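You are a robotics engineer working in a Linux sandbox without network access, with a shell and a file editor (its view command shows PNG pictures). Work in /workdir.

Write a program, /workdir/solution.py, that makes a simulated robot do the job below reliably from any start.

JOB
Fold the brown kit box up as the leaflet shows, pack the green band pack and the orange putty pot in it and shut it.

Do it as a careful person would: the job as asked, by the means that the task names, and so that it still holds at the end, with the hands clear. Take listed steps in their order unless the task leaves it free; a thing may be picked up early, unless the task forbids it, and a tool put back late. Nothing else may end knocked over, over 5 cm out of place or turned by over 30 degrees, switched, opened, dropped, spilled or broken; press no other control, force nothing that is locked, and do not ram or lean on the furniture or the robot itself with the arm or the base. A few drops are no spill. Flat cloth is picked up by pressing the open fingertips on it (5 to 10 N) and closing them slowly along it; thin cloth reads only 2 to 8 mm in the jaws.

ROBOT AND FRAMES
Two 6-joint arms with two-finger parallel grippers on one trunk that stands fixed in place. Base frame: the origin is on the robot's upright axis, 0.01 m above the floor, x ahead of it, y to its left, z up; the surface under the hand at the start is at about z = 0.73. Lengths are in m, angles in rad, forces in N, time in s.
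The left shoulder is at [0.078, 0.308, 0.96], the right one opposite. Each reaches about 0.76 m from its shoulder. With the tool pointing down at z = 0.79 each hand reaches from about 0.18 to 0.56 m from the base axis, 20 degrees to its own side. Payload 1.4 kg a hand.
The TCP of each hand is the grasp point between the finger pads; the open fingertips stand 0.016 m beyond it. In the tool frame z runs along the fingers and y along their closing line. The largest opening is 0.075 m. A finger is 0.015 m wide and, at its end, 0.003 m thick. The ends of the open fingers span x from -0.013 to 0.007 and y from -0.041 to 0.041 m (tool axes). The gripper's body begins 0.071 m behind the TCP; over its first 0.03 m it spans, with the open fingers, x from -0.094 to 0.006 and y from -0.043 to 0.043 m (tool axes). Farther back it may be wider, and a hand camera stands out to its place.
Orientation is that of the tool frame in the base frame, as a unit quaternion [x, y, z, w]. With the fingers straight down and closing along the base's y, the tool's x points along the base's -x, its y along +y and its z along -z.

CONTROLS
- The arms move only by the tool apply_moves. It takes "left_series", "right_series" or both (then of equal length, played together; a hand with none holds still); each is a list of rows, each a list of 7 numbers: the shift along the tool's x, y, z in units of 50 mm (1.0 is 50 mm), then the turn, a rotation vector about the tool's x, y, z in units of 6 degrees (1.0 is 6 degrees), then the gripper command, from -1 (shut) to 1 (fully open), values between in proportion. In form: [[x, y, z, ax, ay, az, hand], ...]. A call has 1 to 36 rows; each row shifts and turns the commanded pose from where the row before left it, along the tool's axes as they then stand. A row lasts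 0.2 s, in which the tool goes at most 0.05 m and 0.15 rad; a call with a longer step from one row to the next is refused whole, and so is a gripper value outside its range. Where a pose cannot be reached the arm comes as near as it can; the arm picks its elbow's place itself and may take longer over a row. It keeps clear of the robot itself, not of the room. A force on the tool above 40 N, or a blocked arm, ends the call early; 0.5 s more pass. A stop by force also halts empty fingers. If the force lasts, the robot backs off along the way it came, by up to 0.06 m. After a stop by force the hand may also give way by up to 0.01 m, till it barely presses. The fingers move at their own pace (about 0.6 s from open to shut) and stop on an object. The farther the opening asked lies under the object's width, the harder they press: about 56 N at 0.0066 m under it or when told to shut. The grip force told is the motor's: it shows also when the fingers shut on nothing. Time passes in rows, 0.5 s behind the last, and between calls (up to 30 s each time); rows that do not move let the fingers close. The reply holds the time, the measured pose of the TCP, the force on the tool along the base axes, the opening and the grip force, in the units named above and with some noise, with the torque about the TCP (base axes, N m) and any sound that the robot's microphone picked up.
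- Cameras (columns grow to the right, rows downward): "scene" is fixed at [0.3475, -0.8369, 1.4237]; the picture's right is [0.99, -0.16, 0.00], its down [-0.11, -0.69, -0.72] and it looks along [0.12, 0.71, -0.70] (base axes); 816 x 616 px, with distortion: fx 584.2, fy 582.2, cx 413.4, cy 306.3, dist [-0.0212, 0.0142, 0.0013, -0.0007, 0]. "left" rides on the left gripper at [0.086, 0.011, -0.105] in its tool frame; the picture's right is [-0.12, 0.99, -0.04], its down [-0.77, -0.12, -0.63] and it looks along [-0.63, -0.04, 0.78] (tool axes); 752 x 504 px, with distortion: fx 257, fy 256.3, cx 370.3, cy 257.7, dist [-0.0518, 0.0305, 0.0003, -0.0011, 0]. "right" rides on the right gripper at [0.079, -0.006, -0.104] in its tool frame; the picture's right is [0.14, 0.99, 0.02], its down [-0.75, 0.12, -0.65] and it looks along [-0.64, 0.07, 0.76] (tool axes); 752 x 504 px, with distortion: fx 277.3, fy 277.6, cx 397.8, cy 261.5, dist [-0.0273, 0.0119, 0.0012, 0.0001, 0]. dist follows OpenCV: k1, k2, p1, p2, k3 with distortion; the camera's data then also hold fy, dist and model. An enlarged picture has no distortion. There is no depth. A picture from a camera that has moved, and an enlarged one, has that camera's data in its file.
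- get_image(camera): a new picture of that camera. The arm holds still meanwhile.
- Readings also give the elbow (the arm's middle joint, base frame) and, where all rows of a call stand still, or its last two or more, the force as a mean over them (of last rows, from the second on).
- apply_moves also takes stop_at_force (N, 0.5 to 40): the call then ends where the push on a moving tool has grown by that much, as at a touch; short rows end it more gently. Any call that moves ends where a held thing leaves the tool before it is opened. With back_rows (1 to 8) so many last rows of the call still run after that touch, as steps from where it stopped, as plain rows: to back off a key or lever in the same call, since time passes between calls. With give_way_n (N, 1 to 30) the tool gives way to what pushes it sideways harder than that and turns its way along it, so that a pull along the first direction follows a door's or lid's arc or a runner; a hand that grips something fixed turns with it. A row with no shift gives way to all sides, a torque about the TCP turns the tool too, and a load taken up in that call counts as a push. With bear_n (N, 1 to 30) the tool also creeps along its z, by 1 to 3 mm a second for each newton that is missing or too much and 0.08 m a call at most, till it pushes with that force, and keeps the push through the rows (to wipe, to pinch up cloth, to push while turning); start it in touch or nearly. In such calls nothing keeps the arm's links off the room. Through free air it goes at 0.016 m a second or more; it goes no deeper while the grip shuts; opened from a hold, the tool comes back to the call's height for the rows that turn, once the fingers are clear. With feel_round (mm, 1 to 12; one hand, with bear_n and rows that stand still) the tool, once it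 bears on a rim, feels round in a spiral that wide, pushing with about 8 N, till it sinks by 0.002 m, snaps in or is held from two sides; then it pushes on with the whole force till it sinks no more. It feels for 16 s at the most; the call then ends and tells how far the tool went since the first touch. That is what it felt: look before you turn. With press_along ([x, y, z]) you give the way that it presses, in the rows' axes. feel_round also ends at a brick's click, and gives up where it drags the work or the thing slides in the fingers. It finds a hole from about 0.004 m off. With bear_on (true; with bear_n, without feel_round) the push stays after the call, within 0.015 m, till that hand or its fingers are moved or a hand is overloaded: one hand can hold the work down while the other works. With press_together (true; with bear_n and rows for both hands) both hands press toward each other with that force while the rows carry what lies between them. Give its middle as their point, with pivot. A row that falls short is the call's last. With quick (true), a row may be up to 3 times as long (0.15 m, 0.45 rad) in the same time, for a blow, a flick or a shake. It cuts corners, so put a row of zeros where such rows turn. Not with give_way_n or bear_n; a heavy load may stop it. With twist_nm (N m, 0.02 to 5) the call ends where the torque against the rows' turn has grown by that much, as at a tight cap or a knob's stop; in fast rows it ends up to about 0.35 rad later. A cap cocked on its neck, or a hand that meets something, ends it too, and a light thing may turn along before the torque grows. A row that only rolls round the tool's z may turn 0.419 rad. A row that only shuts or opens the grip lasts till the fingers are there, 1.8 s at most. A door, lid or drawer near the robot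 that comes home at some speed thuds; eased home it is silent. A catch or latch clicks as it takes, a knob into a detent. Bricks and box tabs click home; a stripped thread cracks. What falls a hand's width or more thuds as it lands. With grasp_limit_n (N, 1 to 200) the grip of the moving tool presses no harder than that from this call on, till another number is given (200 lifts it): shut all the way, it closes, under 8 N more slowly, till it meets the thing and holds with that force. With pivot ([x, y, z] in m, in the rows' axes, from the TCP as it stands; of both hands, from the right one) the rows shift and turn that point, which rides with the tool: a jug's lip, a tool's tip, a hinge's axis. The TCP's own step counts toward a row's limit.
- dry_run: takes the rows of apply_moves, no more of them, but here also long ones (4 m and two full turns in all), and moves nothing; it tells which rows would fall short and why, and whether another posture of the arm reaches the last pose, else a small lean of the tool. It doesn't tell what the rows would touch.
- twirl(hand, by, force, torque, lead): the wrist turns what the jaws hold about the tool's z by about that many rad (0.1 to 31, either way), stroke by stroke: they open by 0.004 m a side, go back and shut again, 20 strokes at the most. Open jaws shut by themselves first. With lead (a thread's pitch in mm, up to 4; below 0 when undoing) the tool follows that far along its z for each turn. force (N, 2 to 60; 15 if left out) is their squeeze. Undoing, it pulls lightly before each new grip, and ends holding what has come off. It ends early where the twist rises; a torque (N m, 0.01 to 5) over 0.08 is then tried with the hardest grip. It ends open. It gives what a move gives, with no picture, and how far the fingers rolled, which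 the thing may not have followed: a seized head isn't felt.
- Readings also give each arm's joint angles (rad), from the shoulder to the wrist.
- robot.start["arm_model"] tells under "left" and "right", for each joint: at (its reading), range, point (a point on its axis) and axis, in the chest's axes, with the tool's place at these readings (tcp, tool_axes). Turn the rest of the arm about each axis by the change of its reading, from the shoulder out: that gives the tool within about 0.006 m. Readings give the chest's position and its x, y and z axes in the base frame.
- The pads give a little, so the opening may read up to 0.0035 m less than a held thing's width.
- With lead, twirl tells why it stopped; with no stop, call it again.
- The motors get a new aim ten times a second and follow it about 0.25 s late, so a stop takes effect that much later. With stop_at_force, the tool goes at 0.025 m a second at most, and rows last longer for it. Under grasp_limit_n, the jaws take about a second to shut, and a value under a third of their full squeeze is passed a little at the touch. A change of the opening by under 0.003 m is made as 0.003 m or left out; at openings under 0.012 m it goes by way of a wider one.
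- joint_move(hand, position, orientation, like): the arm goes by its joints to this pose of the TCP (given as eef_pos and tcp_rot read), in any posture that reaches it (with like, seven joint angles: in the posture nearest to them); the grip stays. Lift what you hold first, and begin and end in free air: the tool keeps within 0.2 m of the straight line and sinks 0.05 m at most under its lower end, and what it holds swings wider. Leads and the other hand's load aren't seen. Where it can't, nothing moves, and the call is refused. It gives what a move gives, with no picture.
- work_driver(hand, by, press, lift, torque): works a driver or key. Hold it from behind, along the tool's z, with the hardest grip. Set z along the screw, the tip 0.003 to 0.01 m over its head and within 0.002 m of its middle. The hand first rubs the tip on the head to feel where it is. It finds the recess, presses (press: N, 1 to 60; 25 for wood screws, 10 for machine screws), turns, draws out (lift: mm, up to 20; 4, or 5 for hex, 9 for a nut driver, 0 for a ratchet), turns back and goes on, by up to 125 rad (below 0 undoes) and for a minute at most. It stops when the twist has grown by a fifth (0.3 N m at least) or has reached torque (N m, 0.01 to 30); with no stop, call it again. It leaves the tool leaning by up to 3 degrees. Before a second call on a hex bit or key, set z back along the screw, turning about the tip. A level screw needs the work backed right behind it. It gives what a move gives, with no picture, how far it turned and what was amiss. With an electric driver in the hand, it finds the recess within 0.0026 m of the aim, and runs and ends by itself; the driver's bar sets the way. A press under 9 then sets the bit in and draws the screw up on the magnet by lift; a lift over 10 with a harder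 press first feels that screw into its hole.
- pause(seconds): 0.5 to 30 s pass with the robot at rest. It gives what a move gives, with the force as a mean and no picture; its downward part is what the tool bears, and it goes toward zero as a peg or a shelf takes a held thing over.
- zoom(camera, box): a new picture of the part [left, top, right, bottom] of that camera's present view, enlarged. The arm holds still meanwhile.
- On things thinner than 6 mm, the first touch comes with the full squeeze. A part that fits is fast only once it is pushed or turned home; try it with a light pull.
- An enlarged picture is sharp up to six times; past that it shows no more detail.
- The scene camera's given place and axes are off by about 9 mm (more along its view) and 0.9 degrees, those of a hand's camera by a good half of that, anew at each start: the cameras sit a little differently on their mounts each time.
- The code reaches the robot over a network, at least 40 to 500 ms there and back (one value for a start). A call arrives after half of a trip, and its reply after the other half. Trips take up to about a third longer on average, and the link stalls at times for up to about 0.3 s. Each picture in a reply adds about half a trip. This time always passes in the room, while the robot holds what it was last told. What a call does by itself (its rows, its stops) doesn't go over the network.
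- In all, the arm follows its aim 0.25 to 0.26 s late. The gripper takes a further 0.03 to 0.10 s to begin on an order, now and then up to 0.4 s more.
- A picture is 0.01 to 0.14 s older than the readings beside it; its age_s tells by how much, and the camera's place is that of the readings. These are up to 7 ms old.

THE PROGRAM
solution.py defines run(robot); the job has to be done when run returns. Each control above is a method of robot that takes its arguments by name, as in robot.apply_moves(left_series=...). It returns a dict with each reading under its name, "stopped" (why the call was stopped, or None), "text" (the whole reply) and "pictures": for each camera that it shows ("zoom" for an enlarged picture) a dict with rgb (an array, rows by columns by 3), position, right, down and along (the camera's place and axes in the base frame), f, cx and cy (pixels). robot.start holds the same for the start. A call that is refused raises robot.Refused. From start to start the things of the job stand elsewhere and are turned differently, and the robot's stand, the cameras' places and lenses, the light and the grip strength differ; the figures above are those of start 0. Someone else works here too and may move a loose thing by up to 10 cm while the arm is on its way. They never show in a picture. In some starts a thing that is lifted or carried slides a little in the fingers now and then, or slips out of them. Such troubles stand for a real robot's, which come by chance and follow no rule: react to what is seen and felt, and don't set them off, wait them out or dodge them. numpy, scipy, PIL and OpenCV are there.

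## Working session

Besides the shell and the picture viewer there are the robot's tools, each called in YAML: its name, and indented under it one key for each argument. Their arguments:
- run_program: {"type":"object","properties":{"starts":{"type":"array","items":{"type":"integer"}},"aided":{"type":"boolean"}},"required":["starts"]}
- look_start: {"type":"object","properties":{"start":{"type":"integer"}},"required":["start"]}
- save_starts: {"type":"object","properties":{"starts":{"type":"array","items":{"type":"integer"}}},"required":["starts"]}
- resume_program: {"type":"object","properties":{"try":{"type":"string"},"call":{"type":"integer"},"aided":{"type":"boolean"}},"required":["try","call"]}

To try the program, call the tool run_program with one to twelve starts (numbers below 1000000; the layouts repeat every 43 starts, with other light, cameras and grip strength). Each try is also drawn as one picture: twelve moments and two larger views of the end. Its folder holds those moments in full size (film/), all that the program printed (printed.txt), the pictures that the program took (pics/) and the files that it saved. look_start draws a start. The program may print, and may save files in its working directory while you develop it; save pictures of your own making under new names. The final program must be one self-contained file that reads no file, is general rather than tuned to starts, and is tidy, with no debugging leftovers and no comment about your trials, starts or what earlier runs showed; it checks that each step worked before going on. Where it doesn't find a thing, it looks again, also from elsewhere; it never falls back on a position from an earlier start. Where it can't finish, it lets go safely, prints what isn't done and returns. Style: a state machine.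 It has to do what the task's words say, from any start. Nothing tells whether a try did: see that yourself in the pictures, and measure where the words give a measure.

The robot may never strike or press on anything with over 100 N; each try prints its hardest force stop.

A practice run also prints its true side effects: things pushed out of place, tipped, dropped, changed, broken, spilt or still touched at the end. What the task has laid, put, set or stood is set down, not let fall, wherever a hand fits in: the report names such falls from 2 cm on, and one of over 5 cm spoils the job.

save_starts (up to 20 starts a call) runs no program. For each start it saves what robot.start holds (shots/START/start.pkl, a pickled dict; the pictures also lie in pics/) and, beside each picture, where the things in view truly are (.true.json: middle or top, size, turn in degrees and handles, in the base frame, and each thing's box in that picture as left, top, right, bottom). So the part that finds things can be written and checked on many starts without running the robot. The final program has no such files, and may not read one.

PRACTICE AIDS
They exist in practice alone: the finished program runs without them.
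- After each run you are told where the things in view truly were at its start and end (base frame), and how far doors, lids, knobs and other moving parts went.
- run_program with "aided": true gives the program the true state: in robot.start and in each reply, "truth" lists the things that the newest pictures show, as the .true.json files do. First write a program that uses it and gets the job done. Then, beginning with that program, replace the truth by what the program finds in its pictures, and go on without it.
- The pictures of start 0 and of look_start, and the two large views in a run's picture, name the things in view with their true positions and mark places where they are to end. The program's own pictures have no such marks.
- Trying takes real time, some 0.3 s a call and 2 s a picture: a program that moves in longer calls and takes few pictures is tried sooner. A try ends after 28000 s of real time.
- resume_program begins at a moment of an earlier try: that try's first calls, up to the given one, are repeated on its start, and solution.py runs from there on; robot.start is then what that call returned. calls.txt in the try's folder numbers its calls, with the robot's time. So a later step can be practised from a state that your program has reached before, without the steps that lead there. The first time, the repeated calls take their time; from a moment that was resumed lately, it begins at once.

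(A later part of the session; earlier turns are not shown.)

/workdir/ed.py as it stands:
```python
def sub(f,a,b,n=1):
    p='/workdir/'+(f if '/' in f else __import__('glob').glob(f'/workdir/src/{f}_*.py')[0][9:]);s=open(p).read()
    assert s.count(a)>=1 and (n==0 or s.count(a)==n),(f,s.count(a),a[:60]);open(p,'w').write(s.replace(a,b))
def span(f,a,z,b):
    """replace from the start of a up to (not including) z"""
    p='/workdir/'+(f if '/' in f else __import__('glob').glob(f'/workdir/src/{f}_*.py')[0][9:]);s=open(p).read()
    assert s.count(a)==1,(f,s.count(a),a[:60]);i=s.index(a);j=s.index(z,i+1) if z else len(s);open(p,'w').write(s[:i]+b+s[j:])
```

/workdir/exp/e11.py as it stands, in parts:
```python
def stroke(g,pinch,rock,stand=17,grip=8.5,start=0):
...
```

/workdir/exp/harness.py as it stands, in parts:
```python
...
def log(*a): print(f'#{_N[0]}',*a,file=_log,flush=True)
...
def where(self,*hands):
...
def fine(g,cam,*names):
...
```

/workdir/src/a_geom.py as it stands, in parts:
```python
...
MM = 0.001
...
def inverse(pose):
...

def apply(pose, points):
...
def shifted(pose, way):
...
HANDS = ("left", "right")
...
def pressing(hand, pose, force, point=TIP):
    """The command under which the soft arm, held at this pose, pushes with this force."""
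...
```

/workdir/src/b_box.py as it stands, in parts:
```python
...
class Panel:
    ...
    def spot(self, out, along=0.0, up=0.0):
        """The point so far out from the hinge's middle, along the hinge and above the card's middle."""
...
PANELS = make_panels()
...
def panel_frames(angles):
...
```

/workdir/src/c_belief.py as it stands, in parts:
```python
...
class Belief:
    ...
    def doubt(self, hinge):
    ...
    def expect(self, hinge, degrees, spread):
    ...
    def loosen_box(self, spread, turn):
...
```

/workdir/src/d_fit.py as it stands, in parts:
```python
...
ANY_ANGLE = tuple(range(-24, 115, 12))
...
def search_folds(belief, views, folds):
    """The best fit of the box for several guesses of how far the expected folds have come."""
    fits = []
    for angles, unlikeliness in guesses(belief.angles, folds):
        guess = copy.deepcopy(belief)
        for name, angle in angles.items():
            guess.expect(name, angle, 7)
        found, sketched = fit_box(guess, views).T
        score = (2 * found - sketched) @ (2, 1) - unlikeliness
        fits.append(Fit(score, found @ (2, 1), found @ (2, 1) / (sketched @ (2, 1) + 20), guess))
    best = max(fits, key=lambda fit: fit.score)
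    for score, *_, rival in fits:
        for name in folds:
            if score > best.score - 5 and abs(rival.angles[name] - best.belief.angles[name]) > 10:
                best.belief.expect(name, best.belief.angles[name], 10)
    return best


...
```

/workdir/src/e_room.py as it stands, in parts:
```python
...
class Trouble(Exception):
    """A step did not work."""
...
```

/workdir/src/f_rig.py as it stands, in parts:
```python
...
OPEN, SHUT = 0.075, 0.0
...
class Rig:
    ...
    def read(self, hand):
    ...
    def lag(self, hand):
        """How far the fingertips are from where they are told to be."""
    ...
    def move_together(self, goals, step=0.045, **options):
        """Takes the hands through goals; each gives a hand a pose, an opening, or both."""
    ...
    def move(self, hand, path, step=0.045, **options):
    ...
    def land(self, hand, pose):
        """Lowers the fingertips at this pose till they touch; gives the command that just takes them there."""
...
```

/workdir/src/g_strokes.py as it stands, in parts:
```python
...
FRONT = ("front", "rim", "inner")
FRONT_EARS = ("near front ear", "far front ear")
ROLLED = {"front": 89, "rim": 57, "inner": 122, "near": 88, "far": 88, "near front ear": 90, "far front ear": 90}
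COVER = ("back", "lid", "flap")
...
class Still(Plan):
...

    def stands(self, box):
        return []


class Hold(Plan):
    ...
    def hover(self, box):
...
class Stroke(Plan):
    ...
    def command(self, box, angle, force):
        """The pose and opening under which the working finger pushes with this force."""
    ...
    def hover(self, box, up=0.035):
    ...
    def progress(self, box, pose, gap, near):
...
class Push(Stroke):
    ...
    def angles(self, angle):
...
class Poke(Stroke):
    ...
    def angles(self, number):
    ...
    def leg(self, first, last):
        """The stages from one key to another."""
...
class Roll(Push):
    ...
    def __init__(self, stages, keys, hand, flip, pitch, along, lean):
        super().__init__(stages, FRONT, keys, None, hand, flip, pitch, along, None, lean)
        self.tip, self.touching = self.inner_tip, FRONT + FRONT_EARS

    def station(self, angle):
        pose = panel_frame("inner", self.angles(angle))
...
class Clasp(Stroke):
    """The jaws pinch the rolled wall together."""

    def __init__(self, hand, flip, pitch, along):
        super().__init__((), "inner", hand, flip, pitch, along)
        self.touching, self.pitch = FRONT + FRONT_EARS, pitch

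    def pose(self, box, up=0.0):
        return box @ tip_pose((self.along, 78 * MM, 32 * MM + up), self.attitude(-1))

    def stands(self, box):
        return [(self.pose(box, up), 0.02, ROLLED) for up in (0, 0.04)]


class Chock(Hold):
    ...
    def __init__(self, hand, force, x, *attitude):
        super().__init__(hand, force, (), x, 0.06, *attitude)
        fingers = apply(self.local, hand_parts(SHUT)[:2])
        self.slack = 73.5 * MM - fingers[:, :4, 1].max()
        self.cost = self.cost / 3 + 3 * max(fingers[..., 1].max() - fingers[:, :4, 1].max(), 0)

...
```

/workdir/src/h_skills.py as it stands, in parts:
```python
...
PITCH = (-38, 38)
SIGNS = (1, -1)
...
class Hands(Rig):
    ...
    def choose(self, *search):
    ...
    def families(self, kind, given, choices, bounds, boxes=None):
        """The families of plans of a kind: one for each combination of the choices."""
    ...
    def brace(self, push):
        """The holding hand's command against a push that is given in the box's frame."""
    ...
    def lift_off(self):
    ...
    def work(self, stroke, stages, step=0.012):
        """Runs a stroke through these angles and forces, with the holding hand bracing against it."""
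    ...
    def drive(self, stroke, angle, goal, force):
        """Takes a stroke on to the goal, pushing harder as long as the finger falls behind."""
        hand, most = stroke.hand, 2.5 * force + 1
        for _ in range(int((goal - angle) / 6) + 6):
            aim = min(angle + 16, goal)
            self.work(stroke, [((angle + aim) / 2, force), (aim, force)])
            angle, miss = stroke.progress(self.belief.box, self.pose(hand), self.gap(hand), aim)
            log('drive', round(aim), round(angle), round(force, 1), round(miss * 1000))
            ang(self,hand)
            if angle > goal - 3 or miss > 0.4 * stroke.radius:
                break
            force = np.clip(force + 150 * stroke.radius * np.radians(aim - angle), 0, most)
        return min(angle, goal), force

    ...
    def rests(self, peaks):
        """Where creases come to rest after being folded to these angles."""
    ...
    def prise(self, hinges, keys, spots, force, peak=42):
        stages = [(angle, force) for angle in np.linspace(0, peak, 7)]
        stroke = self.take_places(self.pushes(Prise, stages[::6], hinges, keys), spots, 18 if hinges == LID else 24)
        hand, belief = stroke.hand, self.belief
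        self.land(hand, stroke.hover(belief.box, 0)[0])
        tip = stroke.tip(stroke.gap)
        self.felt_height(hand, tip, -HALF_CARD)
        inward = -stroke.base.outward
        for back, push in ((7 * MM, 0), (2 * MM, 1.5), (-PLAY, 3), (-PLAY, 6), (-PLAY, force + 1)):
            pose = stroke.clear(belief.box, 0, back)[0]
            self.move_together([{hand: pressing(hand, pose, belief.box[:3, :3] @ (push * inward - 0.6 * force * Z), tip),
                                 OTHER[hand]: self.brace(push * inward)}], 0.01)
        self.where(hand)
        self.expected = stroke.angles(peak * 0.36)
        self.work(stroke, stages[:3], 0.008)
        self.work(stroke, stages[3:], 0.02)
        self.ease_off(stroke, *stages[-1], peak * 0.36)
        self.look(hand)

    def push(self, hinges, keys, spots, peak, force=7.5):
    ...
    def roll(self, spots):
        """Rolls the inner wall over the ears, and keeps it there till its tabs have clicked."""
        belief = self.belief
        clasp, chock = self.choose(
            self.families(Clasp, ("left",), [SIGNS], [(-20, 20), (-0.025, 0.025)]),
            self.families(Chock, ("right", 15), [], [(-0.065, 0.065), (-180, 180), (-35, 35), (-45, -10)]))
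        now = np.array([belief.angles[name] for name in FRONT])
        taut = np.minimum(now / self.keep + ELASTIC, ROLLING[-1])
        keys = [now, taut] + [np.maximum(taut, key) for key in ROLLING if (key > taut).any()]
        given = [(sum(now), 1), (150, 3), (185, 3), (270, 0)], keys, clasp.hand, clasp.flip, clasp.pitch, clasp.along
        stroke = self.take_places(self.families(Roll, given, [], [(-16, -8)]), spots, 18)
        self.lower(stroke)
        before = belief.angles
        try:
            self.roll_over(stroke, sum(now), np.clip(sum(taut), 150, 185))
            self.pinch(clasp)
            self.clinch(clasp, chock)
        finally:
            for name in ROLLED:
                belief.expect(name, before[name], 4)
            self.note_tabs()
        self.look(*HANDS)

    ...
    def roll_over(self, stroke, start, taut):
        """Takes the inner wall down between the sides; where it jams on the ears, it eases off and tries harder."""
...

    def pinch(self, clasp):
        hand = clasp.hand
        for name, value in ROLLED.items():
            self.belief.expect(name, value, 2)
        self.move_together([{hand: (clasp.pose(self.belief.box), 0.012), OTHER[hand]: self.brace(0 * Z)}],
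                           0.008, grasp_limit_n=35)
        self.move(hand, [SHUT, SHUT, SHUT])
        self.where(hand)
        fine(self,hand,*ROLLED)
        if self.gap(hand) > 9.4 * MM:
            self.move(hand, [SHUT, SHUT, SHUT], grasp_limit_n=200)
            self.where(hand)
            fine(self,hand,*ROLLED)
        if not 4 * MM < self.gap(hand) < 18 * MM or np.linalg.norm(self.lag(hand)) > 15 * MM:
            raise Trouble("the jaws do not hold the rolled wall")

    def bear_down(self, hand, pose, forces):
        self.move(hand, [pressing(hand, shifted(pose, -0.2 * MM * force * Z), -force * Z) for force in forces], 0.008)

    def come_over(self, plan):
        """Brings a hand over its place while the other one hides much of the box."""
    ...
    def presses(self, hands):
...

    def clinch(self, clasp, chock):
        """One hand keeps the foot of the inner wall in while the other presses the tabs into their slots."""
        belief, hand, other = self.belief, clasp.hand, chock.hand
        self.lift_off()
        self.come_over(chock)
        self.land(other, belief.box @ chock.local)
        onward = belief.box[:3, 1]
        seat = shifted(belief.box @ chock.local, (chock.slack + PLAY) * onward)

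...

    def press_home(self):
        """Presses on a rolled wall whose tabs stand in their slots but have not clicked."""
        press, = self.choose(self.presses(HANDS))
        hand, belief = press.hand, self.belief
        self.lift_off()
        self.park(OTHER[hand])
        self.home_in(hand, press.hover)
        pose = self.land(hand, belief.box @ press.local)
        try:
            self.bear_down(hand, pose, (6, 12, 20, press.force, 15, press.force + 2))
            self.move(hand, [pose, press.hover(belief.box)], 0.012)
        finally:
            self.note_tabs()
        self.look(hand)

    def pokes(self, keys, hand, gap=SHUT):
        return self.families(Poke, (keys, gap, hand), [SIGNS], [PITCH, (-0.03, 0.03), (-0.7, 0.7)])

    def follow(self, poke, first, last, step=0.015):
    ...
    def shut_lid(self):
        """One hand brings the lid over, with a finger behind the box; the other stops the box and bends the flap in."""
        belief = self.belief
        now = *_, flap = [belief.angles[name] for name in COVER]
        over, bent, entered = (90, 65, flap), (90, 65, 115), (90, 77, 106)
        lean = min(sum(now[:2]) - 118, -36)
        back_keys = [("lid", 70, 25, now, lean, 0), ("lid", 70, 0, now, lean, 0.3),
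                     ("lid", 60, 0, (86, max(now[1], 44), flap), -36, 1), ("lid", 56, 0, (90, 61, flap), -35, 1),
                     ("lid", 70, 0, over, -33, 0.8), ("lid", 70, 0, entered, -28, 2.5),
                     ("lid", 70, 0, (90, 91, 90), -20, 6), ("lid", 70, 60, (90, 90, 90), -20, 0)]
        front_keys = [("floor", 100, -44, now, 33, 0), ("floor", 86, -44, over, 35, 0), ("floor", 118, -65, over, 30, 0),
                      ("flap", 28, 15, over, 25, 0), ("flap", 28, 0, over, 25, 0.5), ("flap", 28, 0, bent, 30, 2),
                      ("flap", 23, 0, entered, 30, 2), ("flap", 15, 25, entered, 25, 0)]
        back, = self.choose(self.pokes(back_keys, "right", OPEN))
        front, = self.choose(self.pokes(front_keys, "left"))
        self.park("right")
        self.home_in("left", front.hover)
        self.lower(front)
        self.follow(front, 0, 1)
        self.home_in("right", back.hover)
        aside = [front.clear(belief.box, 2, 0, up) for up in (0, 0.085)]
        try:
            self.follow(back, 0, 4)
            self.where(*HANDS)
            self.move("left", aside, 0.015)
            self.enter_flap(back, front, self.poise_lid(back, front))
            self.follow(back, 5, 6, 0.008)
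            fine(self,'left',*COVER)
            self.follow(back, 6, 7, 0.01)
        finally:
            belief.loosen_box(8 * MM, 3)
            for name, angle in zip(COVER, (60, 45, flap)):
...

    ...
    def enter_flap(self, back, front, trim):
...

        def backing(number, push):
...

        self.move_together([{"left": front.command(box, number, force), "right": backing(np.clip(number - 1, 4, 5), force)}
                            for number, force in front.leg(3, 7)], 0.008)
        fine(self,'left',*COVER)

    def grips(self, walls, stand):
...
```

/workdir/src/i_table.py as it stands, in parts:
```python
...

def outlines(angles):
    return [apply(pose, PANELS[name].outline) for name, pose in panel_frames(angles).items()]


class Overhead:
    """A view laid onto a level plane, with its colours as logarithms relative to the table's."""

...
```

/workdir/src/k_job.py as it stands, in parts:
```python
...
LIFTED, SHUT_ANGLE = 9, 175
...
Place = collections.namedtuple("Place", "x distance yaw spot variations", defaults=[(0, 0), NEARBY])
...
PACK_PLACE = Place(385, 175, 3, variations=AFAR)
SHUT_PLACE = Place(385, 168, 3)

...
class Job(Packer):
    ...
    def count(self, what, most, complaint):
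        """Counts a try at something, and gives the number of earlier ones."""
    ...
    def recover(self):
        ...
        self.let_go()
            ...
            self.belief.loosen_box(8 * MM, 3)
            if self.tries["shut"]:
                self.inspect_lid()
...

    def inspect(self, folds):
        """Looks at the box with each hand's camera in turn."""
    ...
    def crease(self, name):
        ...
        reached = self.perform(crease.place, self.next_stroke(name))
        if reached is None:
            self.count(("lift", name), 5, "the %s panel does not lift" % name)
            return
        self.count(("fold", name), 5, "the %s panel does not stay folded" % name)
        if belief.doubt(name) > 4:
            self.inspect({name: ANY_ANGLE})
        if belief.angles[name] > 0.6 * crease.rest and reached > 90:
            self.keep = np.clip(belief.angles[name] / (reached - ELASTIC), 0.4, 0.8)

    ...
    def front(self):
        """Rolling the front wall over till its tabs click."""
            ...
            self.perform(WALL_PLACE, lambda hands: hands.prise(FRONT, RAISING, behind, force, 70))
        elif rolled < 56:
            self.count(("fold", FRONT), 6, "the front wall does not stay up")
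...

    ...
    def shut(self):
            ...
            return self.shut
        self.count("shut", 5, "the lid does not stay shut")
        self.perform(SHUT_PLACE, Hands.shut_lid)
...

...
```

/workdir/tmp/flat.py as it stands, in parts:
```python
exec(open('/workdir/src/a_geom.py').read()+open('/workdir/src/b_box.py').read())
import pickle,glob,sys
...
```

```bash
cd /workdir && W=250 ./B 087:0 333 440 -v | cut -c1-250 | head -48; grep -n -E '^(3[5-9][0-9]) .*get_image' runs/087_start0/calls.txt | tr '\n' ' '; ls runs/087_start0/pics | grep png | awk -F_ '$1>380 && $1<450' | tr '\n' ' '
```

```text
#333 fit l 0.67 [397 -137] -4 -14 7 4 1 front=36/37 rim=24~5/30 inner=15~5/8 CK
#333 planned Clasp left inner at12 f1 p-9 g0 Hold right [-17 60] lean [-27 -35] x [-0.8 0.5]
#333 planned Roll left inner at12 f1 p-9 g0 Hold right [-8 -65] lean [-6 -5] x [-0.8 0.6]
#335 fit l 0.63 [397 -137] -4 -14 7 4 1 rim=24~5/30 inner=16~5/8
#339 t729.0 left tip [21.9 94.1 72.7] lag [4.8 5 3.5] F [-4.8 4.8 2.8] gap 42.6 0.0 tilt [-10.2 9.4]
#340 A front=67 rim=54 inner=15 near=78 far=68 nfe=83 ffe=87
#341 drive 162 158 3.5 4 | 170 165 3.8 4 | 177 172 4.4 4 | 184 176 5.0 4 | 188 178 6.5 4 | 190 179 8.6 3 | 191 181 11.0 3 | 193 183 13.1 3
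#349 A front=92 rim=52 inner=36 near=83 far=82 nfe=110 ffe=128
#350 t739.9 left tip [23.8 82.8 69.4] lag [5.7 -0.6 -1.1] F [3.3 -2.5 0.2] gap 47.9 0.5 tilt [-10.1 11]
#351 drive 162 159 3.5 4 | 171 168 3.5 5 | 180 176 3.5 5 | 188 183 3.8 4 | 195 188 4.4 4 | 200 193 5.6 4 | 205 204 6.8 4 | 216 218 6.2 4 | 230 226 4.7 5 | 238 232 5.0 5 | 244 239 5.9 5 | 251 247 6.5 5
#363 A front=89 rim=93 inner=68 near=89 far=89 nfe=90 ffe=90
#365 t756.4 left tip [21.1 70.7 34.1] lag [8.9 -7.4 2.6] F [-4.9 3.8 -1.4] gap 16.0 31.9 tilt [-10.6 2.7]
#366 A front=89 rim=87 inner=77 near=89 far=89 nfe=90 ffe=90
#367 t758.0 left tip [20.5 70.2 33.2] lag [8.4 -8 1.8] F [7.3 -4 0.8] gap 15.6 56.2 tilt [-10.8 2.9]
#368 A front=89 rim=86 inner=78 near=89 far=89 nfe=90 ffe=90
#373 fit r 0.61 [394 -139] -4 -15 5 2 0 tilt1 front=14/89 rim=14/79 inner=122/89
#377 t785.2 right tip [-11 58.9 2.7] lag [-1.9 1.3 3.4] F [-2.2 -0.9 7] gap 0.0 39.4 tilt [-27.1 -34.9]
#378 t789.7 right tip [-26.4 71.5 -4.9] lag [20.8 30.7 41.3] F [-2.3 -3.7 19.1] gap 0.0 39.3 tilt [-24.2 -34.4]
#379 roomiest 5.4 18 Hold left [10 75] lean [-8 -3] x [-0.9 -0.5] Still
#382 fit l 0.73 [392 -135] -3 -10 3 5 1 rim=53/69 inner=121/107
#383 A front=90 rim=69 inner=107
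#391 t814.0 left tip [11.2 74.1 54.2] lag [-0.4 1.4 6.4] F [5 -3.6 8.1] gap 0.0 43.1 tilt [-7.7 -2.6]
#392 t816.0 left tip [7.9 78.5 43.8] lag [3.7 -15 24.2] F [-3 1.4 28] gap 0.0 43.1 tilt [-6.5 -3.8]
#392 t816.0 right tip [-22 67.5 -5.4] lag [21.5 29.9 40.7] F [-0.1 -1.2 16.6] gap 0.0 39.6 tilt [-24.8 -33.8]
#393 A front=90 rim=70 inner=106
#395 A front=90 rim=70 inner=106
#398 A front=90 rim=70 inner=107
#399 t830.9 left tip [8.3 79.5 43.4] lag [4.1 -14.1 23.7] F [-2.5 2.5 28.7] gap 0.0 43.2 tilt [-6.5 -4.3]
#399 t830.9 right tip [-22.5 66.8 -5.4] lag [21 29 40.9] F [-1.3 -1.7 18.9] gap 0.0 39.0 tilt [-24.6 -34.2]
#400 A front=90 rim=70 inner=106
#402 A front=90 rim=70 inner=106
#405 A front=90 rim=70 inner=106
#406 t846.7 left tip [8.6 79.4 43.5] lag [4.5 -14.2 24] F [-2.1 0.9 28.5] gap 0.0 43.1 tilt [-6.9 -4.1]
#406 t846.7 right tip [-24.7 68.4 -5.4] lag [18.8 30.6 40.9] F [0.2 -1.7 16.2] gap 0.0 39.4 tilt [-24.4 -34.4]
#407 A front=90 rim=70 inner=106
#409 A front=90 rim=70 inner=106
#412 A front=90 rim=70 inner=106
#413 t863.2 left tip [8.3 80.5 43.4] lag [4.1 -13.1 23.8] F [-2.3 2.3 28.4] gap 0.0 43.1 tilt [-6.7 -4.4]
#413 t863.2 right tip [-25 68.4 -5.7] lag [18.6 30.6 40.4] F [1.3 0.9 13.4] gap 0.0 39.2 tilt [-24 -34.5]
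#414 A front=90 rim=70 inner=106
#416 A front=90 rim=70 inner=106
#419 A front=90 rim=70 inner=106
#423 fit lr 0.74 [382 -125] -10 -12 1 4 1 front=90/90 rim=57~4/70 inner=116~4/106 nfe=77~4/90 far=82/88 CK
#423 planned Hold left [-29 75] lean [-9 2] x [0.5 0.9]
#426 fit l 0.78 [381 -124] -11 -13 2 4 0 rim=58~4/70 inner=116~3/106 nfe=83/90
#434 t908.9 left tip [-28 76.1 54.8] lag [0.3 1.7 7] F [-2 -1.5 9.2] gap 0.0 43.8 tilt [-9.2 1.6]
#437 fit l 0.84 [382 -123] -11 -12 3 4 0 front=87/90 rim=75~7/70 inner=104~7/106 nfe=83/90 CK
#437 planned Hold left [16 75] lean [-3 -2] x [-0.5 -0.9]
363:363 753.5 s get_image 366:366 756.6 s get_image 368:368 758.1 s get_image 372:372 770.0 s get_image 373:373 770.4 s get_image 381:381 794.4 s get_image 382:382 794.7 s get_image 383:383 805.6 s get_image 393:393 816.2 s get_image 395:395 821.8 s get_image 398:398 828.8 s get_image 385_left.png 394_left.png 408_left.png 412_left.png 414_left.png 418_right.png 419_scene.png 427_left.png 428_scene.png 429_left.png 439_left.png 441_left.png 444_left.png 446_left.png 449_left.png 
```

```bash
cd /workdir && cp -r src old/src087 && cat > tmp/f9.py <<'E'
from ed import *
span('h','    def pinch(self, clasp):','    def bear_down(','''    def pinch(self, clasp):
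        hand = clasp.hand
        for name, value in ROLLED.items():
            self.belief.expect(name, value, 2)
        self.move(hand, [(clasp.pose(self.belief.box), 0.012), SHUT, SHUT, SHUT], 0.008, grasp_limit_n=35)
        self.where(hand)
        fine(self,hand,*ROLLED)
        if not 4 * MM < self.gap(hand) < 21 * MM or np.linalg.norm(self.lag(hand)) > 18 * MM:
            raise Trouble("the jaws do not hold the rolled wall")

''')
span('h','    def clinch(self, clasp, chock):','    def press_home(','''    def wedge(self, chock, push, down, others=()):
        """Pushes at the foot of the inner wall: from the floor, or without a downward force from just above it."""
        hand, box = chock.hand, self.belief.box
        ahead = apply(inverse(box) @ self.pose(hand), chock.tip)[1] - chock.spot[1] + 2 * MM
        pose = box @ shifted(chock.local, (0, ahead, 0 if down else 7 * MM))
        self.move_together([{hand: pressing(hand, pose, push * box[:3, 1] - down * Z, chock.tip), **dict(others)}], 0.008)

    def seat(self, clasp, chock):
        """Pushes the foot of the inner wall home against the pinching hand, and treads on the floor behind it."""
        hand, pose = clasp.hand, self.pose(clasp.hand)
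        foot = apply(inverse(pose) @ self.belief.box, chock.spot)

        def shove(push, down=0):
            self.wedge(chock, push, down, {hand: pressing(hand, pose, -push * self.belief.box[:3, 1], foot)})
            self.where(*HANDS)
            fine(self,hand,*FRONT)

        for push in (2, 5, 8, 11, 14, 6, 14):
            shove(push)
            if push >= 8 and self.gap(hand) < 9.3 * MM:
                break
        for push, down in ((6, 0), (6, 5), (6, chock.force), (3, chock.force)):
            shove(push, down)
        self.move(hand, [pose, 0.013, 0.013, clasp.gap, clasp.gap, shifted(pose, 0.055 * Z)], 0.02)
        self.belief.loosen_box(4 * MM, 2)

    def clinch(self, clasp, chock):
        """One hand keeps the foot of the inner wall in while the other presses the tabs into their slots."""
        belief, hand, other = self.belief, clasp.hand, chock.hand
        self.lift_off()
        self.come_over(chock)
        self.land(other, belief.box @ chock.local)
        for again in range(3):
            if again:
                self.come_over(clasp)
                self.move(hand, [clasp.hover(belief.box, up) for up in (0.04, 0)], 0.01)
                self.pinch(clasp)
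            self.seat(clasp, chock)
            press, _ = self.choose(self.presses([hand] * 2), self.families(Still, (other, self.pose(other)), [], []))
            self.come_over(press)
            fine(self,hand,*FRONT)
            pose = self.land(hand, belief.box @ press.local)
            self.bear_down(hand, pose, (6, 12, 20, press.force))
            self.where(hand, other)
            fine(self,hand,*FRONT)
            for push, down in ((6, 1), (9, 0), (9, 5), (1, 5), (5, chock.force)):
                if not self.clicked:
                    self.wedge(chock, push, down)
                    fine(self,hand,*FRONT)
            self.move(hand, [pose, press.hover(belief.box)], 0.012)
            belief.loosen_box(5 * MM, 2)
            if self.clicked:
                break
        self.move(other, [self.pose(other), shifted(chock.hover(belief.box)[0], -8 * MM * belief.box[:3, 1])], 0.008)

''')
sub('h','''            self.roll_over(stroke, sum(now), np.clip(sum(taut), 150, 185))
            self.pinch(clasp)''','''            self.roll_over(stroke, sum(now), np.clip(sum(taut), 150, 185))
            self.move_together([{clasp.hand: (clasp.pose(belief.box), 0.012), chock.hand: self.brace(0 * Z)}],
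                               0.008, grasp_limit_n=35)
            self.pinch(clasp)''')
sub('h','''        self.move(hand, [(clasp.pose(self.belief.box), 0.012), SHUT, SHUT, SHUT], 0.008, grasp_limit_n=35)''','''        self.move(hand, [SHUT, SHUT, SHUT], grasp_limit_n=35)''')
sub('g','''    """The jaws pinch the rolled wall together."""
''','''    """The jaws pinch the rolled wall together."""

    gap = 0.03
''')
sub('g','''    def stands(self, box):
        return [(self.pose(box, up), 0.02, ROLLED) for up in (0, 0.04)]''','''    def hover(self, box, up=0.055):
        return self.pose(box, up), self.gap

    def stands(self, box):
        return [(self.pose(box, up), 0.02, ROLLED) for up in (0, 0.04)]''')
sub('g','''        self.slack = 73.5 * MM - fingers[:, :4, 1].max()
''','')
sub('g','''        self.tip, self.touching = self.inner_tip, FRONT + FRONT_EARS
''','''        self.tip, self.touching = self.inner_tip, FRONT + FRONT_EARS
        self.berth = np.interp(stages[0][0], (35, 75), (21, 8)) * MM
''')
sub('k','''        elif rolled < 56:''','''        elif rolled < (35 if self.tries["fold", FRONT] > 1 else 56):''')
# prise, fits
sub('h','''        self.work(stroke, stages[3:], 0.02)
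''','''        self.work(stroke, stages[3:], 0.02)
        reached, _ = stroke.progress(belief.box, self.pose(hand), self.gap(hand), peak + 36)
        self.expected = self.rests(stroke.angles(reached))
''')
sub('k','''        if reached is None:
            self.count(("lift", name), 5, "the %s panel does not lift" % name)
            return
        self.count(("fold", name), 5, "the %s panel does not stay folded" % name)
        if belief.doubt(name) > 4:
            self.inspect({name: ANY_ANGLE})
''','''        if belief.doubt(name) > 4 and (reached or belief.angles[name] <= LIFTED):
            self.inspect({name: ANY_ANGLE})
        if reached is None:
            self.count(("lift", name), 5, "the %s panel does not lift" % name)
            return
        self.count(("fold", name), 5, "the %s panel does not stay folded" % name)
''')
sub('d','''        score = (2 * found - sketched) @ (2, 1) - unlikeliness
''','''        sunk = -min(outline[:, 2].min() for outline in outlines(guess.angles))
        score = (2 * found - sketched) @ (2, 1) - unlikeliness - 3 * max(sunk / MM - 6, 0)
''')
sub('i','''def outlines(angles):
    return [apply(pose, PANELS[name].outline) for name, pose in panel_frames(angles).items()]


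''','')
s=open('src/b_box.py').read().rstrip('\n')+'''


def outlines(angles):
    return [apply(pose, PANELS[name].outline) for name, pose in panel_frames(angles).items()]
''';open('src/b_box.py','w').write(s)
# shut
sub('k','Place(385, 168, 3)','Place(385, 232, 3)')
sub('k','self.count("shut", 5,','self.count(("fold", COVER), 6,')
sub('k','self.tries["shut"]','self.tries["fold", COVER]')
sub('h','[SIGNS], [PITCH, (-0.03, 0.03), (-0.7, 0.7)])','[(-1, -1)], [PITCH, (-0.03, 0.03), (-0.7, 0.7)])')
span('h','        over, bent, entered = ','        back, = self.choose','''        over, bent, entered, caught = (90, 65, flap), (90, 65, 115), (90, 77, 107), (90, 85, 99)
        lean = np.clip(sum(now[:2]) - 118, -62, -36)
        back_keys = [("lid", 70, 25, now, lean, 0), ("lid", 70, 0, now, lean, 0.3),
                     ("lid", 60, 0, (86, max(now[1], 44), flap), -36, 1), ("lid", 56, 0, (90, 61, flap), -35, 1),
                     ("lid", 70, 0, over, -33, 0.8), ("lid", 70, 0, entered, -28, 2.5), ("lid", 70, 0, caught, -24, 4),
                     ("lid", 70, 0, (90, 91, 90), -20, 6), ("lid", 70, 60, (90, 90, 90), -20, 0)]
        front_keys = [("floor", 100, -44, now, 33, 0), ("floor", 86, -44, over, 35, 0), ("floor", 118, -65, over, 30, 0),
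                      ("flap", 28, 15, over, 25, 0), ("flap", 28, 0, over, 25, 0.5), ("flap", 28, 0, bent, 30, 2.5),
                      ("flap", 23, 0, entered, 30, 2.5), ("flap", 6, 0, caught, 30, 1.5), ("flap", 0, 25, caught, 25, 0)]
''')
sub('h','''            self.follow(back, 5, 6, 0.008)
            fine(self,'left',*COVER)
            self.follow(back, 6, 7, 0.01)''','''            self.follow(back, 6, 7, 0.008)
            fine(self,'left',*COVER)
            self.follow(back, 7, 8, 0.01)''')
sub('h','''        self.move_together([{"left": front.command(box, number, force), "right": backing(np.clip(number - 1, 4, 5), force)}
                            for number, force in front.leg(3, 7)], 0.008)
        fine(self,'left',*COVER)
''','''        for key in range(3, 8):
            self.move_together([{"left": front.command(box, number, force), "right": backing(np.clip(number - 1, 4, 6), force)}
                                for number, force in front.leg(key, key + 1)], 0.008)
            self.where(*HANDS)
            fine(self,'left',*COVER)
''')
sub('h','''                log('drive', round(aim), round(angle), round(force, 1), round(miss * 1000))
                if miss > 16''','''                log('drive', round(aim), round(angle), round(force, 1), round(miss * 1000))
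                ang(self,hand)
                if miss > 16''')
E
PYTHONPATH=. python3 tmp/f9.py && cat exp/job.py; cat > exp/c4.py <<'E'
UNTIL='wings'
VERB=1
def ang(g,cam): g.where(cam);fine(g,cam,*ROLLED)
E
./mk exp/c4.py 087_start0/ck333.pkl; grep -n "def shifted" -A4 src/a_geom.py; tail -30 src/b_box.py | head -22
```

```text
VERB=0
77:def shifted(pose, way):
78-    return frame(pose[:3, :3], pose[:3, 3] + way)
79-
80-
81-def blend(a, b, share):
        "back": Panel("floor", 81.5, -Y, mirrored([(91.3, -81.5), (91.3, -134.6)])),
        "lid": Panel("back", 134.6, -Y, mirrored([(87.2, -134.6), (87.2, -287.3)])),
        "flap": Panel("lid", 287.3, -Y, mirrored([(83.3, -287.3), (71.3, -333)])),
    }
    for name, sx in (("near", -1), ("far", 1)):
        panels[name] = Panel("floor", 91.5, sx * X, flipped(side, sx))
        panels[name + " front ear"] = Panel(name, 78, Y, flipped(ear, sx))
        panels[name + " back ear"] = Panel(name, 78, -Y, flipped(ear, sx, -1))
        panels[name + " wing"] = Panel("lid", 87.2, sx * X, flipped(wing, sx))
    return panels


PANELS = make_panels()
HINGES = [name for name in PANELS if name != "floor"]


def panel_frame(name, angles):
    """The move from a panel's place in the flat blank to its folded place."""
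    if name == "floor":
        return IDENTITY
    panel = PANELS[name]
    return panel_frame(panel.parent, angles) @ turned(panel.pivot, math.radians(angles.get(name, 0.0)))
```

resume_program:
  try: "087_start0"
  call: 333
  aided: true

```text
start 0: the program ran to its end; ended at 820 s after 98 calls; force stops 0; side effects: none; picture: runs/088_start0/film.png
truly, at the start (base frame, m): brown kit box middle [0.387, -0.178, 0.732], turned -168.0 degrees; green band pack middle [0.556, 0.026, 0.749], turned 94.0 degrees; brown kit box inside top [0.388, -0.18, 0.733], turned -168.0 degrees; orange putty pot middle [0.591, -0.101, 0.752], turned 96.0 degrees; blue lead middle [0.452, 0.393, 0.743]; brown kit box right side middle [0.272, -0.202, 0.732], turned to -0.0 degrees (shut 90.0, open 0.0); red lead middle [0.452, 0.361, 0.743]; brown kit box back wall middle [0.409, -0.284, 0.732], turned to 0.0 degrees (shut 90.0, open 0.0); brown kit box right back ear middle [0.294, -0.307, 0.732], turned to -0.0 degrees (shut 90.0, open 0.0); black lead middle [0.453, 0.33, 0.743]; brown kit box front wall middle [0.366, -0.072, 0.732], turned to 0.1 degrees (shut 90.0, open 0.0); brown kit box right front ear middle [0.25, -0.097, 0.732], turned to 0.1 degrees (shut 90.0, open 0.0); blue plug middle [0.223, 0.39, 0.747], turned 90.0 degrees; red plug middle [0.224, 0.359, 0.747], turned -88.0 degrees; yellow lead middle [0.453, 0.299, 0.743]; brown kit box wall top middle [0.36, -0.043, 0.732], turned to 0.0 degrees (shut 90.0, open 0.0)
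truly, at the end (base frame, m): brown kit box middle [0.41, -0.151, 0.732], turned 175.0 degrees; green band pack middle [0.556, 0.026, 0.749], turned 94.0 degrees; brown kit box inside top [0.409, -0.153, 0.733], turned 175.0 degrees; orange putty pot middle [0.591, -0.101, 0.752], turned 96.0 degrees; brown kit box wall top middle [0.417, -0.073, 0.785], turned to 79.4 degrees (shut 90.0, open 0.0); brown kit box inner wall middle [0.417, -0.077, 0.76], turned to 99.7 degrees (shut 90.0, open 0.0); brown kit box front wall middle [0.417, -0.07, 0.758], turned to 89.6 degrees (shut 90.0, open 0.0); brown kit box right front ear middle [0.355, -0.067, 0.758], turned to 89.6 degrees (shut 90.0, open 0.0); brown kit box right side middle [0.318, -0.143, 0.758], turned to 89.5 degrees (shut 90.0, open 0.0); brown kit box left front ear middle [0.48, -0.079, 0.759], turned to 89.6 degrees (shut 90.0, open 0.0); brown kit box left side middle [0.501, -0.16, 0.758], turned to 88.8 degrees (shut 90.0, open 0.0); brown kit box right back ear middle [0.34, -0.224, 0.758], turned to 88.9 degrees (shut 90.0, open 0.0); brown kit box left back ear middle [0.465, -0.233, 0.759], turned to 94.6 degrees (shut 90.0, open 0.0); brown kit box back wall middle [0.399, -0.259, 0.732], turned to 0.0 degrees (shut 90.0, open 0.0); kit goods board middle [0.57, -0.02, 0.735], turned -80.0 degrees; suction unit middle [0.324, 0.179, 0.789], turned -179.0 degrees
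truly, parts that move: brown kit box right side turns from 90 (shut) to 0 (open) degrees: -0 at the start, -0 to 145.6 on the way, 89.5 at the end; brown kit box back wall turns from 90 (shut) to 0 (open) degrees: 0 at the start, -11 to 2 on the way, 0 at the end; brown kit box right back ear turns from 90 (shut) to 0 (open) degrees: -0 at the start, -26 to 152.2 on the way, 88.9 at the end; brown kit box front wall turns from 90 (shut) to 0 (open) degrees: 0.1 at the start, -2.1 to 93.1 on the way, 89.6 at the end; brown kit box right front ear turns from 90 (shut) to 0 (open) degrees: 0.1 at the start, -26 to 131.7 on the way, 89.6 at the end; brown kit box wall top turns from 90 (shut) to 0 (open) degrees: 0 at the start, -0.3 to 94.2 on the way, 79.4 at the end; brown kit box left side turns from 90 (shut) to 0 (open) degrees: -0 at the start, -0 to 139.4 on the way, 88.8 at the end; brown kit box inner wall turns from 90 (shut) to 0 (open) degrees: 0 at the start, 0 to 112.3 on the way, 99.7 at the end
```

```bash
cd /workdir; cat > tmp/cmp.py <<'E'
import sys,re
# compact: tips, angles
r,s=sys.argv[1].split(':');a,b=map(int,sys.argv[2:4]);o=''
f=lambda s:','.join(f'{float(x):.0f}' for x in s.split())
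for l in open(f'/workdir/runs/{r}_start{s}/log.txt'):
    if l[0]!='#': o+=l;continue
    n=int(l.split()[0][1:])
    if not a<=n<=b: continue
    if ' tip ' in l:
        v=re.findall(r'\[(.*?)\]',l);o+=f"{l.split()[2][0]} {f(v[0])} lag {f(v[1])} F {f(v[2])} g{re.search(r'gap (.*?) ',l)[1]} | "
    elif ' A ' in l: o+=f'#{n} '+'/'.join(x.split('=')[1] for x in l.split()[2:])+'\n'
    elif 'drive' in l: o+=' '.join(l.split()[2:5])+' '
    elif ' stand ' not in l: o+=re.sub(r' +',' ',l)[:150].rstrip()+'\n'
print(o)
E
python3 tmp/cmp.py 088:0 333 440
```

```text
#334 planned Clasp left inner at6 f1 p-8 g30 Hold right [-31. 60.] lean [-22. -38.] x [-0.9 0.4]
#334 planned Roll left inner at6 f1 p-8 g0 Hold right [ -8. -65.] lean [-6. -5.] x [-0.8 0.6]
#336 fit l 0.63 [ 397. -137.] -4 d [-14. 7. 4.] 1 rim=24~5/30 inner=16~5/8
#339 lowered 2
l 16,95,73 lag 4,6,4 F -0,2,4 g42.6 | #341 69/52/14/78/68/84/87
162 157 3.5 l 16,85,66 lag 5,-0,6 F -4,5,5 g55.5 | #343 79/55/17/78/70/88/97
169 165 4.1 l 16,78,61 lag 6,-5,7 F -3,3,6 g60.4 | #345 87/55/17/79/72/100/109
177 173 4.4 l 16,74,57 lag 6,-8,9 F -2,2,8 g63.8 | #347 93/55/17/80/75/108/119
185 176 4.7 l 16,72,54 lag 6,-8,12 F -2,3,11 g63.8 | #349 93/55/21/81/76/109/121
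188 178 6.5 l 16,70,52 lag 7,-13,14 F -2,4,12 g60.8 | #351 93/57/23/82/78/110/123
190 179 8.6 l 15,71,50 lag 8,-17,17 F 3,1,16 g60.8 | #353 93/57/27/82/80/110/125
191 182 11.0 l 15,71,49 lag 8,-21,18 F -2,3,17 g60.8 | #355 92/56/31/83/82/110/126
194 185 12.8 l 14,72,47 lag 9,-24,20 F -2,4,18 g60.8 | #357 92/56/34/84/83/110/127
#358 92/56/34/84/84/110/127
l 17,83,69 lag 5,-0,-1 F 7,-4,1 g48.6 | 162 159 3.5 l 15,82,66 lag 5,-3,6 F -1,3,4 g55.9 | #361 82/50/23/84/83/88/88
171 169 3.5 l 16,78,58 lag 5,-4,4 F -5,5,3 g60.8 | #363 85/56/26/84/83/89/89
181 178 3.2 l 16,74,53 lag 5,-4,6 F -6,5,4 g63.8 | #365 90/58/28/85/83/94/96
190 184 3.2 l 16,71,50 lag 5,-6,8 F -5,5,5 g61.2 | #367 91/59/31/85/84/96/98
196 189 4.1 l 16,70,47 lag 6,-8,10 F -4,5,7 g58.1 | #369 91/61/35/85/85/96/98
201 196 5.3 l 16,69,43 lag 6,-10,10 F -4,4,7 g55.5 | #371 91/63/42/86/86/96/97
208 206 5.9 l 16,70,38 lag 6,-10,9 F -4,4,6 g52.4 | #373 90/75/43/88/88/93/93
218 220 5.6 l 16,73,32 lag 7,-12,7 F -6,3,4 g46.7 | #375 88/90/43/89/89/89/89
232 227 4.1 l 17,72,32 lag 9,-17,8 F -1,-0,6 g35.0 | #377 88/88/48/89/89/89/89
239 234 4.7 l 17,73,30 lag 10,-22,7 F -6,2,3 g29.3 | #379 88/90/56/90/90/90/90
246 240 5.3 l 17,74,28 lag 11,-27,6 F -6,0,1 g24.7 | #381 89/94/60/90/90/90/90
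#382 89/94/60/90/90/90/90
l 15,70,33 lag 9,-9,2 F -5,5,-1 g16.7 | #385 89/93/69/90/90/90/90
#388 fit r 0.60 [ 394. -135.] -5 d [-15. 8. 2.] -1 tilt2 rim=57/91 inner=122/71
r -27,60,4 lag -4,1,2 F -3,-4,8 g0.0 | l 13,73,34 lag -4,12,-1 F 1,2,3 g16.0 | r -27,61,6 lag -1,-5,-8 F 0,-3,-6 g0.0 | #393 89/87/77
l 13,71,35 lag -8,30,-6 F 0,4,3 g14.8 | r -27,62,7 lag 0,-12,-14 F 3,-7,-2 g0.0 | #395 89/83/84
l 16,65,37 lag -10,45,-11 F 7,3,4 g11.8 | r -25,64,10 lag 4,-17,-18 F 1,-8,-6 g0.0 | #397 89/71/103
l 18,61,37 lag -13,61,-19 F -7,17,0 g9.9 | r -25,66,12 lag 5,-21,-24 F 1,-11,-3 g0.0 | #399 90/69/111
l 20,60,39 lag -14,79,-27 F -9,24,0 g9.9 | r -23,69,13 lag 9,-27,-30 F -1,-21,2 g0.0 | #401 90/69/111
l 16,70,36 lag -8,36,-6 F -1,8,1 g9.1 | r -26,71,11 lag 1,-12,-13 F -0,-9,-1 g0.0 | #403 90/69/111
l 18,66,37 lag -16,84,-29 F 3,14,4 g9.5 | r -24,74,12 lag 7,-27,-32 F -0,-17,-3 g0.0 | #405 90/68/112
l 16,72,35 lag -8,38,-8 F -4,12,1 g9.1 | r -26,74,10 lag 1,-14,-14 F -1,-9,-0 g0.0 | #407 90/68/112
l 17,74,33 lag -6,41,-10 F 1,7,-5 g8.7 | r -26,76,5 lag 8,-2,6 F -0,-9,10 g0.0 | #409 90/68/112
l 17,73,31 lag -7,40,-12 F -1,6,-5 g8.7 | r -28,73,-2 lag 24,18,32 F -1,-11,21 g0.0 | #411 90/68/112
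l 16,74,32 lag -2,20,-6 F 10,-3,-2 g8.7 | r -30,70,-4 lag 23,26,37 F 4,2,14 g0.0 | #413 90/68/112
#414 roomiest 10.1 13 Hold left [-27. 75.] lean [-2. 8.] x [-0.7 -0.7] Still
#416 fit l 0.76 [ 397. -136.] -4 d [-11. 3. 4.] 1 rim=57/68 inner=122/112
#417 90/68/112
l -27,75,54 lag 1,1,6 F 0,1,8 g0.0 | #426 TEXT None ['heard: click, click']
l -31,82,42 lag 6,-40,29 F -1,0,29 g0.0 | r -34,70,-5 lag 23,26,37 F 2,1,14 g0.0 | #427 90/80/100
#431 fit lr 0.76 [ 397. -147.] -5 d [-13. 4. 4.] 0
#431 CK front t820
#431 CK wings t820
```

```bash
cd /workdir && cat > tmp/f10.py <<'E'
from ed import *
sub('h','if push >= 8 and self.gap(hand) < 9.3 * MM:','if push >= 8 and self.gap(hand) < 10.3 * MM:')
sub('h','''            self.where(*HANDS)
            fine(self,hand,*FRONT)

        for push in (2, 5''','''            self.where(*HANDS)

        for push in (2, 5''')
sub('h','''        for push, down in ((6, 0), (6, 5), (6, chock.force), (3, chock.force)):
''','''        fine(self,hand,*FRONT)
        for push, down in ((6, 0), (6, 5), (6, chock.force), (3, chock.force)):
''')
E
PYTHONPATH=. python3 tmp/f10.py && ./mk exp/job.py && time ./FK 4 8 10 14 2>&1 | cut -c1-250 | tail -30
```

```text
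4 cpu78 t1051 n429 short0 shifts5
8 cpu140 t802 n325 short0 shifts7
   #267 TROUBLE the left hand's way is barred
10 cpu72 t1113 n443 short0 shifts6
Not done: rolling the front wall over till its tabs click, and all that follows it (the front wall does not open again).
14 cpu78 t1049 n434 short0 shifts5
Tuck-r-far:5(2) Clasp-l-inner:0(1) Take-r-green:0(1) 
Tuck-r-far:4(4) Tuck-l-near:2(2) Push-l-inner:7(3) Clasp-l-inner:1(7) 
Clasp-l-inner:1(1) Take-r-green:0(1) Take-r-green:1(1) 
Tuck-r-far:3(2) Clasp-l-inner:2(1) 
real	3m40.091s
user	5m15.511s
sys	0m0.714s
```

```bash
cd /workdir && grep -n -B22 'TROUBLE' tmp/fake8/log.txt | grep -v -E 'drive' | cut -c1-200 | head -30; grep Clasp tmp/fake8/log.txt | cut -c1-250; cat exp/fakehooks.py | head -50
```

```text
397-#260 t613.2 left tip [-23.6  62.1  34.7] lag [ 0. -0. -0.] F [ 1.7 -0.5  0.3] gap 4.5 0.1 tilt [-13.1   4.5]
398-#260 t613.2 right tip [ 0.8 65.3 12.7] lag [ 0. -0.  0.] F [ 0.1 -1.1 -0.7] gap 4.5 0.1 tilt [-10.3 -38.6]
399-#261 TEXT None ['']
400-#261 t614.8 left tip [-21.8  38.3  40.6] lag [ 0. -0. -0.] F [ 1.7 -0.5  0.3] gap 4.5 0.1 tilt [-13.4   9.7]
401-#261 t614.8 right tip [-0.7 78.3 18.6] lag [ 0. -0.  0.] F [ 0.1 -1.1 -0.7] gap 4.5 0.1 tilt [ -9.8 -40.4]
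402-#262 TEXT None ['']
403-#262 t616.4 left tip [-20.3  14.9  48.8] lag [ 0.  0. -0.] F [ 1.7 -0.5  0.3] gap 4.5 0.1 tilt [-13.6  14.9]
404-#262 t616.4 right tip [-1.9 97.1 24.7] lag [ 0. -0.  0.] F [ 0.1 -1.1 -0.7] gap 4.5 0.1 tilt [ -9.3 -42. ]
405-#263 TEXT None ['']
406-#263 t617.8 left tip [-21.3  30.5  43.1] lag [ 0. -0. -0.] F [ 1.7 -0.5  0.3] gap 4.5 0.1 tilt [-13.5  11.5]
407-#263 t617.8 right tip [ -0.1 111.8  20.6] lag [ 0. -0.  0.] F [ 0.1 -1.1 -0.7] gap 4.5 0.1 tilt [ -9.7 -40.9]
408-#264 TEXT None ['']
409-#264 t619.4 left tip [-21.3  30.5  43.1] lag [ 0. -0. -0.] F [ 1.7 -0.5  0.3] gap 4.5 0.1 tilt [-13.5  11.5]
410-#264 t619.4 right tip [ -0.6 117.2   2.2] lag [ 0. -0.  0.] F [ 0.1 -1.1 -0.7] gap 4.5 0.1 tilt [-10.1 -38. ]
411-#265 TEXT None ['']
412-#265 t621.2 left tip [-21.3  30.5  43.1] lag [ 0. -0. -0.] F [ 1.7 -0.5  0.3] gap 4.5 0.1 tilt [-13.5  11.5]
413-#265 t621.2 right tip [ -5.  102.2 -19.2] lag [ 0. -0.  0.] F [ 0.1 -1.1 -0.7] gap 4.5 0.1 tilt [-10.4 -31.8]
414-#266 TEXT None ['']
415-#266 t622.8 left tip [-23.   54.2  36.4] lag [ 0. -0. -0.] F [ 1.7 -0.5  0.3] gap 4.5 0.1 tilt [-13.2   6.2]
416-#266 t622.8 right tip [ -4.3  80.1 -23.6] lag [ 0. -0.  0.] F [ 0.1 -1.1 -0.7] gap 4.5 0.1 tilt [-10.6 -29.8]
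417-#267 TEXT None ['']
418-#267 roomiest 5.3 10 Hold left [-56.  75.] lean [7. 4.] x [-0.7 -0.7] Still
419:#267 TROUBLE the left hand's way is barred
#233 rehearsed -8.7 48 Clasp left inner at5 f1 p-7 g30 Hold right [-5. 60.] lean [-16. -40.] x [-1.   0.2] [] []
#233 rehearsed -0.7 35 Clasp left inner at-25 f-1 p-15 g30 Hold right [-3. 60.] lean [-13. -38.] x [-1.   0.2] ['0:-1 q[-65.  46.  -1.  38.  13. 115.]', '1:-1 q[-65.  41.  -3.  45.  13. 115.]'] []
#233 rehearsed -6.3 56 Clasp left inner at23 f1 p-10 g30 Hold right [-18.  60.] lean [-12. -36.] x [-0.8  0.5] [] ['0:2 p12-P', '1:2 p12-P']
#233 rehearsed -9.9 48 Clasp left inner at3 f1 p-5 g30 Hold right [-24.  60.] lean [ -9. -40.] x [-1.   0.2] [] []
#233 rehearsed -2.8 29 Clasp left inner at25 f1 p-9 g30 Hold right [ 3. 60.] lean [-29. -31.] x [-0.8  0.7] [] []
#239 planned Clasp left inner at-25 f-1 p-13 g30 Hold right [-4. 60.] lean [-11. -37.] x [-1.   0.2]
import glob
_gap=Rig.gap
Rig.gap=lambda s,h:max(_gap(s,h),.0045,getattr(s,'_w',{}).get(h,0))
def _take_in(s,views,folds,u=0):
    for n,a in folds.items(): s.belief.expect(n,(90 if n in COVER or 'back' in n else 78) if isinstance(a,tuple) else a,1)
    for n in HINGES: s.belief.expect(n,s.belief.angles[n],1)
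    s.expected={}
Rig.take_in=_take_in;fine=ang=lambda *a:0
def _survey(s):
    T=_truth(s.robot.start);g=restore(s.robot,sorted(glob.glob(f'/workdir/runs/071_start{START}/ck0[012]*'))[0][14:]);s.belief=g.belief
    s.map=TableMap(g.belief,g.views) if hasattr(g,'views') else g.map;s.obstacles=dict(s.map.pieces)
    for it in s.items: t=T[it.name];it.pose=frame(spin(Z,t['yaw']),(*t['centre'][:2],s.table+.01));s.sight(it,[0])
    for h in HANDS: s.park(h)
    if os.environ.get('PACK'):
        dx,dy,dt=eval(os.environ['PACK'])
        for it in s.items: it.pose=shifted(it.pose,np.array([dx,dy,0])*MM)@frame(spin(Z,dt));s.sight(it,[0])
        s.locked=tuple(ROLLED)
        for n in HINGES: s.belief.expect(n,{'back':42,'lid':22,'flap':68,'far wing':97,'near wing':97}.get(n,90),1)
        s.belief.expect_box(*[x for x,_ in zip(s.stands(LID_PLACE),'a')][0],MM,1)
        return s.pack
    s.covered=getattr(s.map,"covered",[]) if START in(1,7) else []
    if START in(1,7): s.covered=apply(s.belief.box,[(x*MM,y*MM,0) for x in range(-10,30,4) for y in range(-336,-316,4)])
    return s.sides
_survey.__doc__='s';Job.survey=_survey
def _find(it,b,m,v): return it.pose,1
cloth_on_flap=lambda *a:[];Item.find=_find;report_item=lambda *a:0;Packer.check_grip=lambda s:0
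_tk=Packer.take;_sd=Packer.set_down;_dr=Packer.nudge
def _take(s,t,m):
    it=t.item;s._w=dict.fromkeys(HANDS,it.size[1])
    try: _tk(s,t,m)
    finally: s._w={s.taken.hand:it.size[1]} if s.taken else {}
def _set(s,*a): s._w={};_sd(s,*a)
def _nudge(s,n,m):
    _dr(s,n,m);n.item.pose=n.item.pose@frame(None,n.aside*Y)
Packer.take=_take;Packer.set_down=_set;Packer.nudge=_nudge
_si=Still.__init__;_cl=Hands.clinch;_C=[0]
def _clinch(s,a,c): _C[0]=s.belief.box@shifted(c.local,np.array([-.01,.01,0]));_cl(s,a,c)
Hands.clinch=_clinch;Still.__init__=lambda s,h,p:_si(s,h,_C[0])
_bd=Hands.bear_down
def _b(s,*a): _bd(s,*a);s.clicked=True
Hands.bear_down=_b
```

```bash
cd /workdir && cat > tmp/f11.py <<'E'
from ed import *
sub('h','''        ahead = apply(inverse(box) @ self.pose(hand), chock.tip)[1] - chock.spot[1] + 2 * MM
''','''        ahead = min(apply(inverse(box) @ self.pose(hand), chock.tip)[1] - chock.spot[1], 16 * MM) + 2 * MM
''')
E
PYTHONPATH=. python3 tmp/f11.py && ./mk exp/job.py
```

```text
(no output)
```

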